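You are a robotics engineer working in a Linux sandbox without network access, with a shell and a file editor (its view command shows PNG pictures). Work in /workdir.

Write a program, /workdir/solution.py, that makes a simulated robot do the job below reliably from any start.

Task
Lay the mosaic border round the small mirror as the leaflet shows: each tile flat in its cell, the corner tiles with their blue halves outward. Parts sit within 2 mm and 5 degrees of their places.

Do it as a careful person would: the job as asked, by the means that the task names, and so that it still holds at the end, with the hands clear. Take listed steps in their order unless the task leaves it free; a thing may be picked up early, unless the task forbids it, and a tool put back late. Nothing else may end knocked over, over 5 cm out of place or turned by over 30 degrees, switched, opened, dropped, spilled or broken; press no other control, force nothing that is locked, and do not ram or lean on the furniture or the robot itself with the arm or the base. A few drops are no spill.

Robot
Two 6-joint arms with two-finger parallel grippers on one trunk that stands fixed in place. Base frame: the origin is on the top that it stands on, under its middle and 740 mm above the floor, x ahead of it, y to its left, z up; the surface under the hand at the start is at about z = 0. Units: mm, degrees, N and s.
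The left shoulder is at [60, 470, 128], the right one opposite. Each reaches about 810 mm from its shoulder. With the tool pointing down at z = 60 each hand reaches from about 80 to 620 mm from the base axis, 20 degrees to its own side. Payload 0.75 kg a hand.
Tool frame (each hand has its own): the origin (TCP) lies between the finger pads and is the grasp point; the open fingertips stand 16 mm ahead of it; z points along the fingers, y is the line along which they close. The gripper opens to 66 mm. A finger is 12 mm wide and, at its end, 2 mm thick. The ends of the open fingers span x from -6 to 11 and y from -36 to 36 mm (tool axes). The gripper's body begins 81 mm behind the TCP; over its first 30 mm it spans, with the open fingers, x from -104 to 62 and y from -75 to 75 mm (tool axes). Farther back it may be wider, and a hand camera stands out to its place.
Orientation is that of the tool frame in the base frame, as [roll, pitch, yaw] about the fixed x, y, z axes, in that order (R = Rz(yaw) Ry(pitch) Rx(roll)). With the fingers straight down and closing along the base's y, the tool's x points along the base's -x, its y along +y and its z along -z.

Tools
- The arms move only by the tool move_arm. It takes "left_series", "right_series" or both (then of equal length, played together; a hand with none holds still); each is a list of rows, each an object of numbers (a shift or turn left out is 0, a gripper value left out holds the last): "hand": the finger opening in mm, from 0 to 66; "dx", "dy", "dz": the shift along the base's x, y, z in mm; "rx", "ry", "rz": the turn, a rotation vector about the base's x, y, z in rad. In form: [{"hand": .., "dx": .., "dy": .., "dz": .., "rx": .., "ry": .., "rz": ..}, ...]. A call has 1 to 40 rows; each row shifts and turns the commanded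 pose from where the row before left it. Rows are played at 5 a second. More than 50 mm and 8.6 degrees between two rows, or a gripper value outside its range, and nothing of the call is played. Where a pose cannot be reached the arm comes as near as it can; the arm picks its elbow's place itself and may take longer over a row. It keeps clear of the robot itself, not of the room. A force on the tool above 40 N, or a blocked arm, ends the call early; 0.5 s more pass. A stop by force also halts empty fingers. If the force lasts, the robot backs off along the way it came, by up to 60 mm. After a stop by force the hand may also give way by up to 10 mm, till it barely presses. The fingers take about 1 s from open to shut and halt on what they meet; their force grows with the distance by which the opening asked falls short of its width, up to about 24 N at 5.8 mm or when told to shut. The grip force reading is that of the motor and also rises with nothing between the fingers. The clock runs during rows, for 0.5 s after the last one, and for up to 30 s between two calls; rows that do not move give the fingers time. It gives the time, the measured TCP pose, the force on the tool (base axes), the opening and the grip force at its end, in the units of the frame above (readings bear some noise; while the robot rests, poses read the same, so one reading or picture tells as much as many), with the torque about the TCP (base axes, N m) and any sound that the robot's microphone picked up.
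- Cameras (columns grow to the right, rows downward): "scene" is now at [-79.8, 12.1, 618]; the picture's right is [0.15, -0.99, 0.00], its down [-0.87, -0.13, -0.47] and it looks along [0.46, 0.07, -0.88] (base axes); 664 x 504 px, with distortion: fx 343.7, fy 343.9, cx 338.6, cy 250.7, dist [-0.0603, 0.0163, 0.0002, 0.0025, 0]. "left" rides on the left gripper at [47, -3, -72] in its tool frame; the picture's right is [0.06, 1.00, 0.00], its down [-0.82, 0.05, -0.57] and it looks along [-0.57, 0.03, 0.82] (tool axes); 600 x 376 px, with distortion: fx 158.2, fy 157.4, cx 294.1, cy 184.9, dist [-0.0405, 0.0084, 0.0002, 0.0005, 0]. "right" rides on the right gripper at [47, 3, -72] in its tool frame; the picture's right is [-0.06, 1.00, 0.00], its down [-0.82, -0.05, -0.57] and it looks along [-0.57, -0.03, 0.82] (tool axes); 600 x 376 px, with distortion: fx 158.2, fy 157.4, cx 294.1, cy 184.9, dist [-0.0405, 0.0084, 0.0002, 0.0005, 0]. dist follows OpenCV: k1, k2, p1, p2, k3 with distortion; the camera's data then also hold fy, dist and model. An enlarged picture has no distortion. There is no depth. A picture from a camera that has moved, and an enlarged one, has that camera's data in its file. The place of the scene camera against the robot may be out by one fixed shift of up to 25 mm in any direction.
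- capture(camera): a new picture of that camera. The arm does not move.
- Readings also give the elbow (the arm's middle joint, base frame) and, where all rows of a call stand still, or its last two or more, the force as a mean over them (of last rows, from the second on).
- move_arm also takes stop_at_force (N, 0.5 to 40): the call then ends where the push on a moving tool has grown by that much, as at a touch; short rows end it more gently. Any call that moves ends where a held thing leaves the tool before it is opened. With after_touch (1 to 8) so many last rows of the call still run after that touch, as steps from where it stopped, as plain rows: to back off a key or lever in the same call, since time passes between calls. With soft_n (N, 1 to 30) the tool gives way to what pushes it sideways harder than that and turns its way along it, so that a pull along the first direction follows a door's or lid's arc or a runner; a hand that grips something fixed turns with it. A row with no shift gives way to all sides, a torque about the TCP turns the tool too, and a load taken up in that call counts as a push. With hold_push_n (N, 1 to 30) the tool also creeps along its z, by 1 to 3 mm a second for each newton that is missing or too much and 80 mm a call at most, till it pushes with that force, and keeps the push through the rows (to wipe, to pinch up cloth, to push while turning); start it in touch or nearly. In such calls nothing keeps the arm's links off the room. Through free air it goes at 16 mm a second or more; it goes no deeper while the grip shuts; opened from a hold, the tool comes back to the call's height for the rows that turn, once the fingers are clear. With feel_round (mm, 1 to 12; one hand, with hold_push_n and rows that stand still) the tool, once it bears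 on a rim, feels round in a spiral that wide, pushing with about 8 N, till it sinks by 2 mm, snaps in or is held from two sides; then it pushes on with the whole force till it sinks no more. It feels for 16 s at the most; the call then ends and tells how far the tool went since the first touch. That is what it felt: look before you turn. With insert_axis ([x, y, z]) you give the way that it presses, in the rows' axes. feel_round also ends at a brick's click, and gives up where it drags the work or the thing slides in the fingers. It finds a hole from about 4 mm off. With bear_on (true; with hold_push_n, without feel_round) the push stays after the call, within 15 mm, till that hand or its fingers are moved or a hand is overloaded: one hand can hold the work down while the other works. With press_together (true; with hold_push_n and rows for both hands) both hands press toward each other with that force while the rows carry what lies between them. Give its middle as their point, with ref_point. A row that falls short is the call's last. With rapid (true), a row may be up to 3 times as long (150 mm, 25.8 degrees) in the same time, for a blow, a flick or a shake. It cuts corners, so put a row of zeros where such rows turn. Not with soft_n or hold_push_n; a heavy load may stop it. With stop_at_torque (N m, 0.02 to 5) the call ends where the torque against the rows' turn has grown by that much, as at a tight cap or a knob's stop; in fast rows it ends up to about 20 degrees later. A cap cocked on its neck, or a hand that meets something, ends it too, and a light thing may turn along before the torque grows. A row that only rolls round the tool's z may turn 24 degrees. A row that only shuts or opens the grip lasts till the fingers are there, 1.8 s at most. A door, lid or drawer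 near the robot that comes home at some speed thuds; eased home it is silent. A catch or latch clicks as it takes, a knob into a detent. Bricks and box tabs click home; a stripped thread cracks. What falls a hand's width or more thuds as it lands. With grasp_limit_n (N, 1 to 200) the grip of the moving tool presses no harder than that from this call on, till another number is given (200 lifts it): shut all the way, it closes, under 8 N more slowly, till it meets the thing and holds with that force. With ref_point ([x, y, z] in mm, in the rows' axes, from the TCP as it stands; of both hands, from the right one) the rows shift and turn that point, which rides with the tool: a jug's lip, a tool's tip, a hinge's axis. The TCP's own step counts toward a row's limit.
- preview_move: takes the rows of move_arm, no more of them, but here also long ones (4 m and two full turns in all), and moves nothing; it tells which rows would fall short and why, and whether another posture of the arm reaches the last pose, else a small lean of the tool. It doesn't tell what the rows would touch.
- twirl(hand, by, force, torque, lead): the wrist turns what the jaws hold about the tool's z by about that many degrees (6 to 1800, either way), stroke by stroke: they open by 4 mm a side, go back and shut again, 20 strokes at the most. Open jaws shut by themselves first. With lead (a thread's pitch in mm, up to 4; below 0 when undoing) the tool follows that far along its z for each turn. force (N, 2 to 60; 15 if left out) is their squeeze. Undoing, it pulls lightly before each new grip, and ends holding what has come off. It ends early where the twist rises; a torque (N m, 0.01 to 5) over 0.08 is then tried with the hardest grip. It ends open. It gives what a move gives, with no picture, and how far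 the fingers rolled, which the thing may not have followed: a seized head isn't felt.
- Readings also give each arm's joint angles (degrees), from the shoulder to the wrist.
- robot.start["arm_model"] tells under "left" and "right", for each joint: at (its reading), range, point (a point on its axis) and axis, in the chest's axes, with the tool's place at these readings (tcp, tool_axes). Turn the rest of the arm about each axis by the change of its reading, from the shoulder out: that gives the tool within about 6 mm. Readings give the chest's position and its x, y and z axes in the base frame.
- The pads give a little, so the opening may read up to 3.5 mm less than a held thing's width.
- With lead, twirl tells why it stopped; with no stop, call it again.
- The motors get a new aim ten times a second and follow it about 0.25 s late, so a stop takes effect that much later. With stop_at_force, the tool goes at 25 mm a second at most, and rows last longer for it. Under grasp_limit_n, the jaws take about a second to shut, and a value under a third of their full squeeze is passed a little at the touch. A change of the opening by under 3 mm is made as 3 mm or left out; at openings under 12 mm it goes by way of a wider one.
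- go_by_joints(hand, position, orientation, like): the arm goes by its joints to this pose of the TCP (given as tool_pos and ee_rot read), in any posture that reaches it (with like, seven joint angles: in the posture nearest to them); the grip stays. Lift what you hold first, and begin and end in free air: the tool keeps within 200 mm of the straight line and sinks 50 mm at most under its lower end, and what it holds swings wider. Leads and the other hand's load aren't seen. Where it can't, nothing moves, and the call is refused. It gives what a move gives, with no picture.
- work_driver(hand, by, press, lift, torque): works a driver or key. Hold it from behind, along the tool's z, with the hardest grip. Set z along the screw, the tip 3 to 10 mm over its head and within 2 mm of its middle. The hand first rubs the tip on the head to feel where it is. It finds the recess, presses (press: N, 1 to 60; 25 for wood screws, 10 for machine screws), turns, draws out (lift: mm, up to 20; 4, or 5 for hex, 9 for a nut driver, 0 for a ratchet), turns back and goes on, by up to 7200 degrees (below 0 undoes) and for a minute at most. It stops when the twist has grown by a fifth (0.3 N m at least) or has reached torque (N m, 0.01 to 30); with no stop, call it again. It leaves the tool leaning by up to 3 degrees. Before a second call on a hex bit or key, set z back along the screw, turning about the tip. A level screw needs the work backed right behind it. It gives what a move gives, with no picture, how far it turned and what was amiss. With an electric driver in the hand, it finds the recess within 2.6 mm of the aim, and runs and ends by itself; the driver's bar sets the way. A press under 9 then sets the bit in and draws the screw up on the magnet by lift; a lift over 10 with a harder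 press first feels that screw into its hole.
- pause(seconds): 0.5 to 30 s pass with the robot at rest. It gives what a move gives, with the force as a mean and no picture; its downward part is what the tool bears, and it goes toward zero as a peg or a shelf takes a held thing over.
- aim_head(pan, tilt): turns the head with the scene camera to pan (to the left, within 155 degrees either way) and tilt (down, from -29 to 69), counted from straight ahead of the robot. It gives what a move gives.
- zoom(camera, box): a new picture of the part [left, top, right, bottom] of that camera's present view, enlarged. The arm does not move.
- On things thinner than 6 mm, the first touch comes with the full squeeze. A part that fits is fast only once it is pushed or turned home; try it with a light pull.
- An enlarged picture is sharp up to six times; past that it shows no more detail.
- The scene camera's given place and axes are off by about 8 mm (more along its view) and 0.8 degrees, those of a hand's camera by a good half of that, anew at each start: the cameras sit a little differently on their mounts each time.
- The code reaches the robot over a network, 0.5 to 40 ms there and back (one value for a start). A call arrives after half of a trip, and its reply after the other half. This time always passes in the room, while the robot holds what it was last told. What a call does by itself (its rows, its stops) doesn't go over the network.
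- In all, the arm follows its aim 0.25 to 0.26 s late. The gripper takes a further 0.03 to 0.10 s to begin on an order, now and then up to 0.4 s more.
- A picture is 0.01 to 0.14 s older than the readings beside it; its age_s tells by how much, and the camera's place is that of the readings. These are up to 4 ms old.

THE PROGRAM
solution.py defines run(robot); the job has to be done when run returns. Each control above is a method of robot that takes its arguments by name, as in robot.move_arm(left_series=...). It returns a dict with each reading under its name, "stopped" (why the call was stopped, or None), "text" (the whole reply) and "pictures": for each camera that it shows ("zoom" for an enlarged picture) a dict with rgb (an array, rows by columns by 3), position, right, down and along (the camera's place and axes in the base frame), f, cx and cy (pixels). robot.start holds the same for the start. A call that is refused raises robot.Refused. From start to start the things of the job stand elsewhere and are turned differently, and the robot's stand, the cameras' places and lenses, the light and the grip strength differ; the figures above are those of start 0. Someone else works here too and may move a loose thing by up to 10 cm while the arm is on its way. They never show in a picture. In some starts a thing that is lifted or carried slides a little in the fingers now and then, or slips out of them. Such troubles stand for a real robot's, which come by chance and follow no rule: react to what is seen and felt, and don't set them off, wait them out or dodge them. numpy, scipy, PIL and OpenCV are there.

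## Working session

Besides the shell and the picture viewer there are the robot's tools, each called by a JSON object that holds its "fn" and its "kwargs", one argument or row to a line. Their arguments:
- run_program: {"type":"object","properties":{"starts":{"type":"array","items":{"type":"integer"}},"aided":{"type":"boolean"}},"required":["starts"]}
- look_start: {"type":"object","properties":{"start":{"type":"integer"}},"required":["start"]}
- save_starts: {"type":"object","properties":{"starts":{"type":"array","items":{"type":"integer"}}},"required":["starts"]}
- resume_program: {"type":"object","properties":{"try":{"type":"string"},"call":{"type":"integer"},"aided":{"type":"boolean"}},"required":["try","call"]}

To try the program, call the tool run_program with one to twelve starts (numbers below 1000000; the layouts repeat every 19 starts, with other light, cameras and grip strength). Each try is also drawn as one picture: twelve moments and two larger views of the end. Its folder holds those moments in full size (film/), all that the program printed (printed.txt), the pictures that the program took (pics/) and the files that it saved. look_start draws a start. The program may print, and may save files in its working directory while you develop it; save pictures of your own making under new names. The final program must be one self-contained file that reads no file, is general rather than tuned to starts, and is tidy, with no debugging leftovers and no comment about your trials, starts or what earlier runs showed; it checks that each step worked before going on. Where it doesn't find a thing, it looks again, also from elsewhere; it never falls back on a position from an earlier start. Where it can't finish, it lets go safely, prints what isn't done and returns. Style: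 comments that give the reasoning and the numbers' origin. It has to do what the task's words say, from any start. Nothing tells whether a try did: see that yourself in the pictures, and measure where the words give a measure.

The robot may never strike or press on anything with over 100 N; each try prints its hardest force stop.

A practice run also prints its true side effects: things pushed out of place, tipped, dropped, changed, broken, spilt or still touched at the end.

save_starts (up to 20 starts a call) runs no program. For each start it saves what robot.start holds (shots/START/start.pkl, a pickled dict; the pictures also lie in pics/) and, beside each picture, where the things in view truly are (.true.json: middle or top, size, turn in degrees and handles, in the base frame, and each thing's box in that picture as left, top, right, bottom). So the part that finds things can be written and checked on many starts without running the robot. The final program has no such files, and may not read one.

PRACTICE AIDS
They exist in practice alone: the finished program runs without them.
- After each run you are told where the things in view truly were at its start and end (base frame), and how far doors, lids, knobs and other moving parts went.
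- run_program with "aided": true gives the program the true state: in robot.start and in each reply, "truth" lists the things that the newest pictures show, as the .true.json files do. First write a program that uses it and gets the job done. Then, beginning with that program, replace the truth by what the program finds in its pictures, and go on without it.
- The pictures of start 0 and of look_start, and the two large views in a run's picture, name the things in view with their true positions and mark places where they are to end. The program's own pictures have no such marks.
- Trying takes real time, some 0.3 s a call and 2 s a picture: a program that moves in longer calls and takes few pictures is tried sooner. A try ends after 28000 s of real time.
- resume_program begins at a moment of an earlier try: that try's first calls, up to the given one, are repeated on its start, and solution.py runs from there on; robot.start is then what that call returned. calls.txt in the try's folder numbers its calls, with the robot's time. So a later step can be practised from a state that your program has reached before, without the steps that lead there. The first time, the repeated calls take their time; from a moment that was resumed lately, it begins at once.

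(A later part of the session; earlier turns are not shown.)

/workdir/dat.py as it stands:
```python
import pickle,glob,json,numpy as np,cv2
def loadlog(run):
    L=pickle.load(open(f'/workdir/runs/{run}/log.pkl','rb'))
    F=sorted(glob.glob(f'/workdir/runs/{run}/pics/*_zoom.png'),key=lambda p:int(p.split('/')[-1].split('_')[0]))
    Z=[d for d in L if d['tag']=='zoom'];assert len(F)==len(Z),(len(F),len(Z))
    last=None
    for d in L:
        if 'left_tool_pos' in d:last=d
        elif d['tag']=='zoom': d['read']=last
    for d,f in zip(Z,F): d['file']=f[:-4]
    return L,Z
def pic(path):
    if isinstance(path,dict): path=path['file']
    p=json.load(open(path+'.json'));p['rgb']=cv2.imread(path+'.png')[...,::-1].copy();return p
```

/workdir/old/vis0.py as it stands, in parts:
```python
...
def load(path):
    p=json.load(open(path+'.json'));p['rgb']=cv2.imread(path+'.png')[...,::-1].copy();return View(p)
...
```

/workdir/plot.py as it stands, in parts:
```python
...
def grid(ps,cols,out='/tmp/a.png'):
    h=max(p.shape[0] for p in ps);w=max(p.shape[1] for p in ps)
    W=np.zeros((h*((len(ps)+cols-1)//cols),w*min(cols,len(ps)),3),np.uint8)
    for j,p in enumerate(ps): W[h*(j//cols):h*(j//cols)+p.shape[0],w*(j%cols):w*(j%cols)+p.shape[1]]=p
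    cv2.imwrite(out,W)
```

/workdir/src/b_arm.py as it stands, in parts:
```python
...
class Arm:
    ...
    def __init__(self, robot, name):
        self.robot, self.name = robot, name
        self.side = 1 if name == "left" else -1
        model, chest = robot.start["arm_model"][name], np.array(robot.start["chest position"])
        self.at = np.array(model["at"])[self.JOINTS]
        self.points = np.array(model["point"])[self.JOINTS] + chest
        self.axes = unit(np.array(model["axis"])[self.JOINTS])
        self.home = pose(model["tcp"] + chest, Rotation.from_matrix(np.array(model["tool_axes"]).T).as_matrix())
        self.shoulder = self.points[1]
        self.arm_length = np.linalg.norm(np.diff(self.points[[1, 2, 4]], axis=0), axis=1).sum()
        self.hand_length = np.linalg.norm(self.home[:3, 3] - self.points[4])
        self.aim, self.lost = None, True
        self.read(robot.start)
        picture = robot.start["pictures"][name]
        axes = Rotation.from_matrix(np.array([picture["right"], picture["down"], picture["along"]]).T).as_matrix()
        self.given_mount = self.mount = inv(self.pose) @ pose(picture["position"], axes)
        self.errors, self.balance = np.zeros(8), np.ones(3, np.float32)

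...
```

```bash
cd /workdir && ls shots/3 shots/3/pics; python3 - <<'E'
import json,glob
for f in sorted(glob.glob('shots/3/pics/*.true.json'))[:1]:
    d=json.load(open(f)); 
    print(type(d)); 
    T=d if isinstance(d,list) else d.get('things',d)
    for t in T[:30]: print(str(t)[:330])
E
ls pics | head -30; ls runs | head -30
```

```text
shots/3:
pics
start.pkl

shots/3/pics:
000_left.json
000_left.png
000_left.true.json
000_right.json
000_right.png
000_right.true.json
000_scene.json
000_scene.png
000_scene.true.json
<class 'dict'>
{'name': 'small mirror board', 'centre': [335.0, 58.0, 17.0], 'size': [198.0, 167.0, 15.0], 'yaw': -90.0, 'tilt': 0, 'foot_top_z': [10.0, 25.0], 'box': [200, 41, 332, 154]}
{'name': 'two-colour corner tile', 'centre': [381.0, 369.0, 16.0], 'size': [28.0, 28.0, 11.0], 'yaw': 59.0, 'tilt': 0, 'foot_top_z': [10.0, 21.0], 'box': [409, 134, 432, 153]}
{'name': 'two-colour corner tile', 'centre': [405.0, -163.0, 16.0], 'size': [28.0, 28.0, 11.0], 'yaw': -91.0, 'tilt': 0, 'foot_top_z': [10.0, 21.0], 'box': [150, 129, 172, 145]}
{'name': 'two-colour corner tile', 'centre': [335.0, -163.0, 16.0], 'size': [28.0, 28.0, 11.0], 'yaw': -81.0, 'tilt': 0, 'foot_top_z': [10.0, 21.0], 'box': [133, 89, 161, 108]}
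{'name': 'two-colour corner tile', 'centre': [209.0, 364.0, 13.0], 'size': [28.0, 28.0, 11.0], 'yaw': 165.0, 'tilt': 31, 'foot_top_z': [0.0, 26.0], 'box': [459, 15, 491, 46]}
{'name': 'teal mosaic tile', 'centre': [412.0, 202.0, 16.0], 'size': [28.0, 28.0, 11.0], 'yaw': 2.0, 'tilt': 0, 'foot_top_z': [10.0, 21.0], 'box': [329, 144, 346, 159]}
{'name': 'yellow mosaic tile', 'centre': [218.0, 286.0, 16.0], 'size': [28.0, 28.0, 11.0], 'yaw': -56.0, 'tilt': 0, 'foot_top_z': [10.0, 21.0], 'box': [407, 14, 435, 51]}
{'name': 'blue mosaic tile', 'centre': [423.0, -73.0, 16.0], 'size': [28.0, 28.0, 11.0], 'yaw': 126.0, 'tilt': 0, 'foot_top_z': [10.0, 21.0], 'box': [196, 138, 216, 150]}
{'name': 'teal mosaic tile', 'centre': [405.0, -229.0, 16.0], 'size': [28.0, 28.0, 11.0], 'yaw': 86.0, 'tilt': 0, 'foot_top_z': [10.0, 21.0], 'box': [118, 126, 142, 143]}
{'name': 'yellow mosaic tile', 'centre': [327.0, 224.0, 16.0], 'size': [28.0, 28.0, 11.0], 'yaw': -35.0, 'tilt': 0, 'foot_top_z': [10.0, 21.0], 'box': [348, 96, 372, 120]}
{'name': 'blue mosaic tile', 'centre': [312.0, 359.0, 16.0], 'size': [28.0, 28.0, 11.0], 'yaw': 108.0, 'tilt': 0, 'foot_top_z': [10.0, 21.0], 'box': [422, 96, 447, 117]}
{'name': 'white mosaic tile', 'centre': [450.0, 264.0, 16.0], 'size': [28.0, 28.0, 11.0], 'yaw': -1.0, 'tilt': 0, 'foot_top_z': [10.0, 21.0]}
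{'name': 'teal mosaic tile', 'centre': [204.0, -245.0, 11.0], 'size': [28.0, 28.0, 11.0], 'yaw': 103.0, 'tilt': 23, 'foot_top_z': [0.0, 23.0], 'box': [22, -17, 62, 1]}
{'name': 'yellow mosaic tile', 'centre': [211.0, 67.0, 14.0], 'size': [28.0, 28.0, 11.0], 'yaw': 161.0, 'tilt': 33, 'foot_top_z': [0.0, 28.0], 'box': [260, -4, 286, 27]}
{'name': 'blue mosaic tile', 'centre': [335.0, 279.0, 16.0], 'size': [28.0, 28.0, 11.0], 'yaw': -86.0, 'tilt': 0, 'foot_top_z': [10.0, 21.0], 'box': [376, 107, 398, 124]}
{'name': 'yellow mosaic tile', 'centre': [210.0, -30.0, 13.0], 'size': [28.0, 28.0, 11.0], 'yaw': 87.0, 'tilt': 37, 'foot_top_z': [0.0, 26.0], 'box': [191, -9, 218, 21]}
002_start1
003_start0
004_start0
005_start0
005_start18
005_start3
005_start6
006_start16
006_start2
007_start2
008_start0
008_start10
008_start12
008_start15
008_start18
008_start3
009_start0
009_start12
009_start3
010_start0
011_start0
012_start0
013_start0
014_start0
014_start3
015_start0
015_start3
016_start1
016_start10
016_start12
```

```bash
cd /workdir && cat lib.py | head -60; ls runs | tail -42 | tr '\n' ' '; grep -i -h "leaflet" /tmp/all.txt | head -5
```

```text
import glob as _g
exec(''.join(open(f).read() for f in sorted(_g.glob('/workdir/src/[a-w]_*.py'))))
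from dat import *
log=print
from plot import panel,grid
np.set_printoptions(precision=2,suppress=True,linewidth=220)
class Rb:
    def __init__(s,run):
        s.L,s.Z=loadlog(run);s.start=dict(s.L[0])
        n=int(run.split('start')[1].split('_')[0])
        s.start.setdefault('pictures',None)
        s.start['pictures']=s.L[0].get('cams') or pickle.load(open(f'/workdir/shots/{n}/start.pkl','rb'))['pictures']
def view(d,arm):
    arm.read(d['read']);return View(pic(d),arm)
def draw(v,frame,kind,im,col=(0,0,255),s=1):
    T=inv(v.camera)@frame;e=tile_edges(inv(T)[:3,3],kind)
    for a,b in zip(v.pixels(apply(T,e[:,:3]-e[:,3:6]*.6)),v.pixels(apply(T,e[:,:3]+e[:,3:6]*.6))):
        cv2.line(im,tuple(int(x) for x in ((a+.5)*s-.5)*16),tuple(int(x) for x in ((b+.5)*s-.5)*16),col,1,cv2.LINE_AA,4)
def bgr(v,s=1): return cv2.resize(v.rgb.clip(0,255).astype(np.uint8)[...,::-1].copy(),None,fx=s,fy=s,interpolation=cv2.INTER_CUBIC)
009_start12 009_start3 010_start0 011_start0 012_start0 013_start0 014_start0 014_start3 015_start0 015_start3 016_start1 016_start10 016_start12 016_start18 016_start5 016_start7 017_start10 017_start12 017_start18 017_start2 017_start4 017_start6 018_start11 018_start13 018_start14 018_start18 018_start8 018_start9 019_start13 020_start11 020_start13 020_start15 020_start16 020_start17 021_start20 021_start24 021_start26 021_start29 021_start32 021_start34 021_start35 021_start37 
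```

```bash
cd /workdir && cat > t54.py <<'E'
from lib import *
import json
from PIL import Image
ims=[]
for n in range(19):
    S=pickle.load(open(f'shots/{n}/start.pkl','rb'));best=None
    for cam in ('left','right','scene'):
        p=S['pictures'][cam];rgb=np.asarray(p['rgb'])
        R=np.array([p['right'],p['down'],p['along']]);c=np.array(p['position'])
        y,s=np.meshgrid(np.arange(350,-350,-1.2),np.arange(260,0,-1.2))
        P=np.dstack([490+s*np.sin(np.radians(34)),y,s*np.cos(np.radians(34))]).reshape(-1,3)
        Q=(P-c)@R.T
        K=np.array([[p['f'],0,p['cx']],[0,p.get('fy',p['f']),p['cy']],[0,0,1]])
        uv=cv2.projectPoints(Q,np.zeros(3),np.zeros(3),K,np.array(p.get('dist',[0]*5),float))[0].reshape(*y.shape,2).astype(np.float32)
        im=cv2.remap(rgb,uv,None,cv2.INTER_CUBIC)[...,::-1].copy()
        if cam=='scene': best=im
    cv2.putText(best,str(n),(5,20),0,.7,(0,0,255),2);ims.append(best)
grid(ims,3)
E
python3 t54.py
```

```text
(no output)
```

View /tmp/a.png

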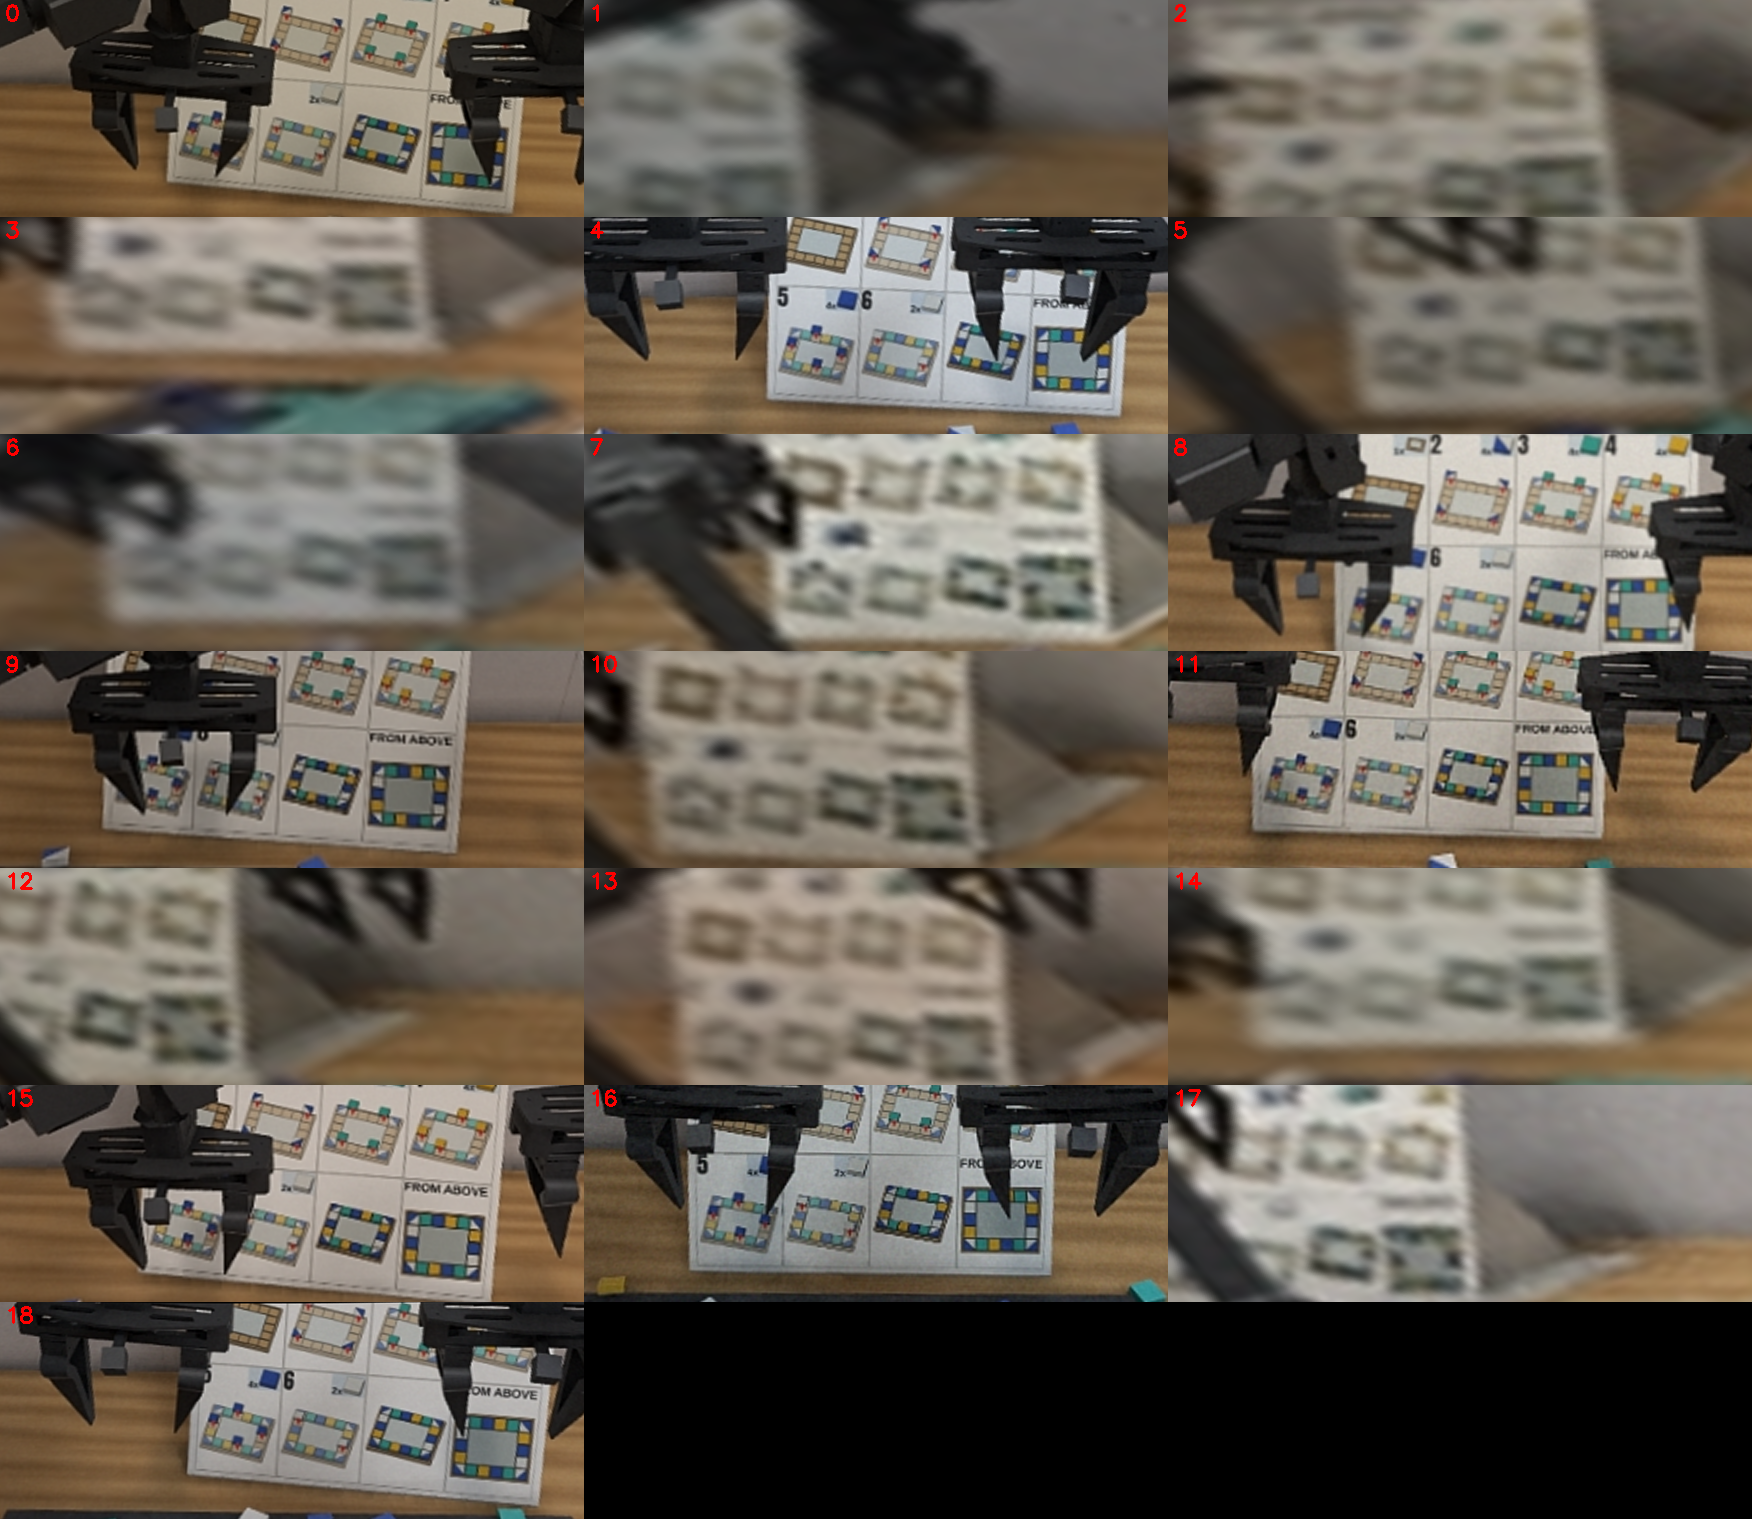

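```bash
cd /workdir && python3 - <<'E'
import cv2,numpy as np
im=cv2.imread('/tmp/a.png')
cs={0:(468,158),4:(1072,360),8:(1648,610),9:(408,796),11:(1560,783),15:(443,1248),16:(1000,1220),18:(490,1448)}
out=[cv2.resize(im[y-52:y+52,x-135:x+55],None,fx=3,fy=3,interpolation=cv2.INTER_CUBIC) for x,y in cs.values()]
out.append(out[0]*0)
cv2.imwrite('/tmp/b.png',np.vstack([np.hstack(out[i:i+3]) for i in (0,3,6)]))
E
```

```text
(no output)
```

View /tmp/b.png

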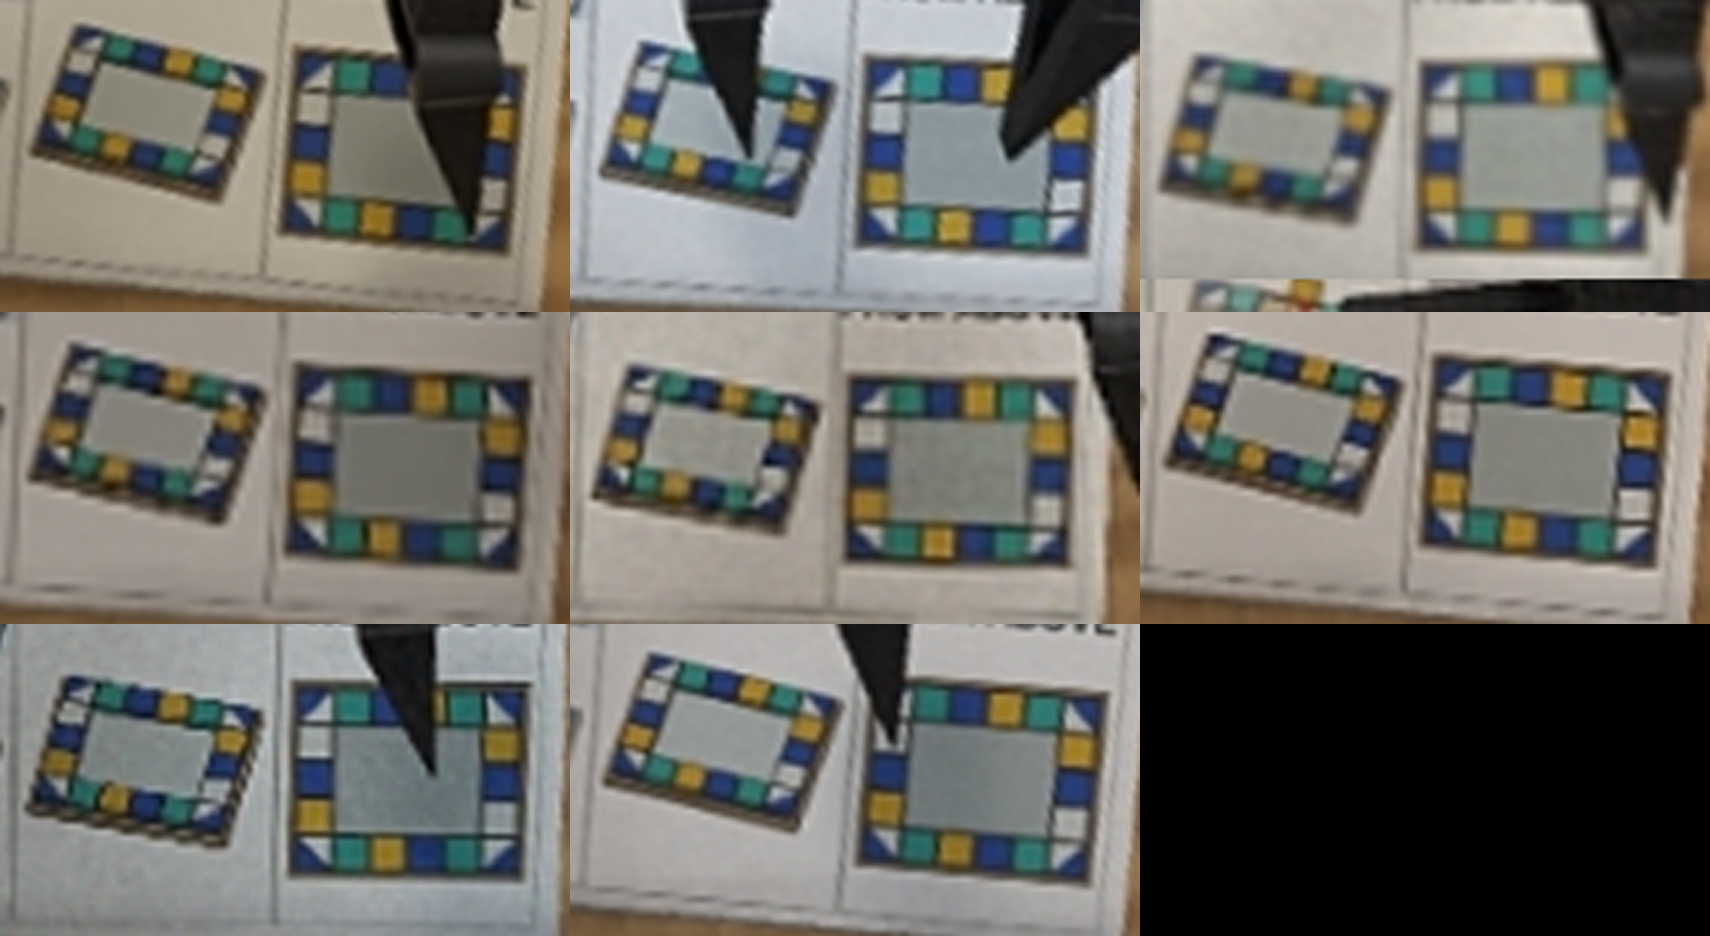

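```bash
cd /workdir && cp -r src old/src_021b && python3 - <<'E'
import pickle
S=pickle.load(open('shots/3/start.pkl','rb'))
print(S['arm_model']['left']['range'],S['arm_model']['right']['range'])
E
cat ed.py sm.sh; awk 'length>120 && !/#dbg$/ {print FILENAME":"FNR": "length}' src/[a-w]_*.py; python3 -c "import pyflakes" ; python3 -c "import pycodestyle"
```

```text
[[-175.0, 175.0], [-104.0, 70.0], [0.0, 0.0], [2.0, 178.0], [-175.0, 175.0], [-105.0, 126.0], [-175.0, 175.0]] [[-175.0, 175.0], [-104.0, 70.0], [0.0, 0.0], [2.0, 178.0], [-175.0, 175.0], [-105.0, 126.0], [-175.0, 175.0]]
class Ed:
    def __init__(s,p): s.p='/workdir/src/'+p; s.s=open(s.p).read()
    def sub(s,a,b):
        assert s.s.count(a)==1,(s.s.count(a),a)
        s.s=s.s.replace(a,b)
    def between(s,a,b,new):
        assert s.s.count(a)==1,(s.s.count(a),a)
        i=s.s.index(a); j=s.s.index(b,i); s.s=s.s[:i]+new+s.s[j:]
    def __enter__(s): return s
    def __exit__(s,t,v,tb):
        if t is None: open(s.p,'w').write(s.s)
#!/bin/bash
# summary of runs: ./sm.sh 015
for d in runs/$1_start*; do
echo "== $d  $(tail -1 $d/printed.txt)  lays $(grep -c '^  lay' $d/dbg.txt) downs $(grep -c '   down' $d/dbg.txt) setdowns $(grep -c 'set down' $d/dbg.txt) checks $(grep -c '   check' $d/dbg.txt) perched $(grep -c PERCHED $d/dbg.txt)"
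grep -nE "TROUBLE|ROBOT SAYS|PERCHED|Traceback|Error" $d/dbg.txt | cut -c1-200
grep -n "   LAID" $d/dbg.txt | grep TRUE | grep -v "tilt 0 z \[22.0, 33.0\]" | head -${2:-3}
done
src/a_geo.py:63: 122
src/b_arm.py:7: 151
src/b_arm.py:191: 125
src/d_tile.py:34: 121
src/e_board.py:29: 124
src/e_board.py:47: 123
src/e_board.py:110: 125
src/e_board.py:126: 121
src/f_calib.py:12: 127
src/g_job.py:325: 130
src/g_job.py:372: 121
src/g_job.py:451: 121Traceback (most recent call last):
  File "<string>", line 1, in <module>
    import pyflakes
ModuleNotFoundError: No module named 'pyflakes'
Traceback (most recent call last):
  File "<string>", line 1, in <module>
    import pycodestyle
ModuleNotFoundError: No module named 'pycodestyle'
```

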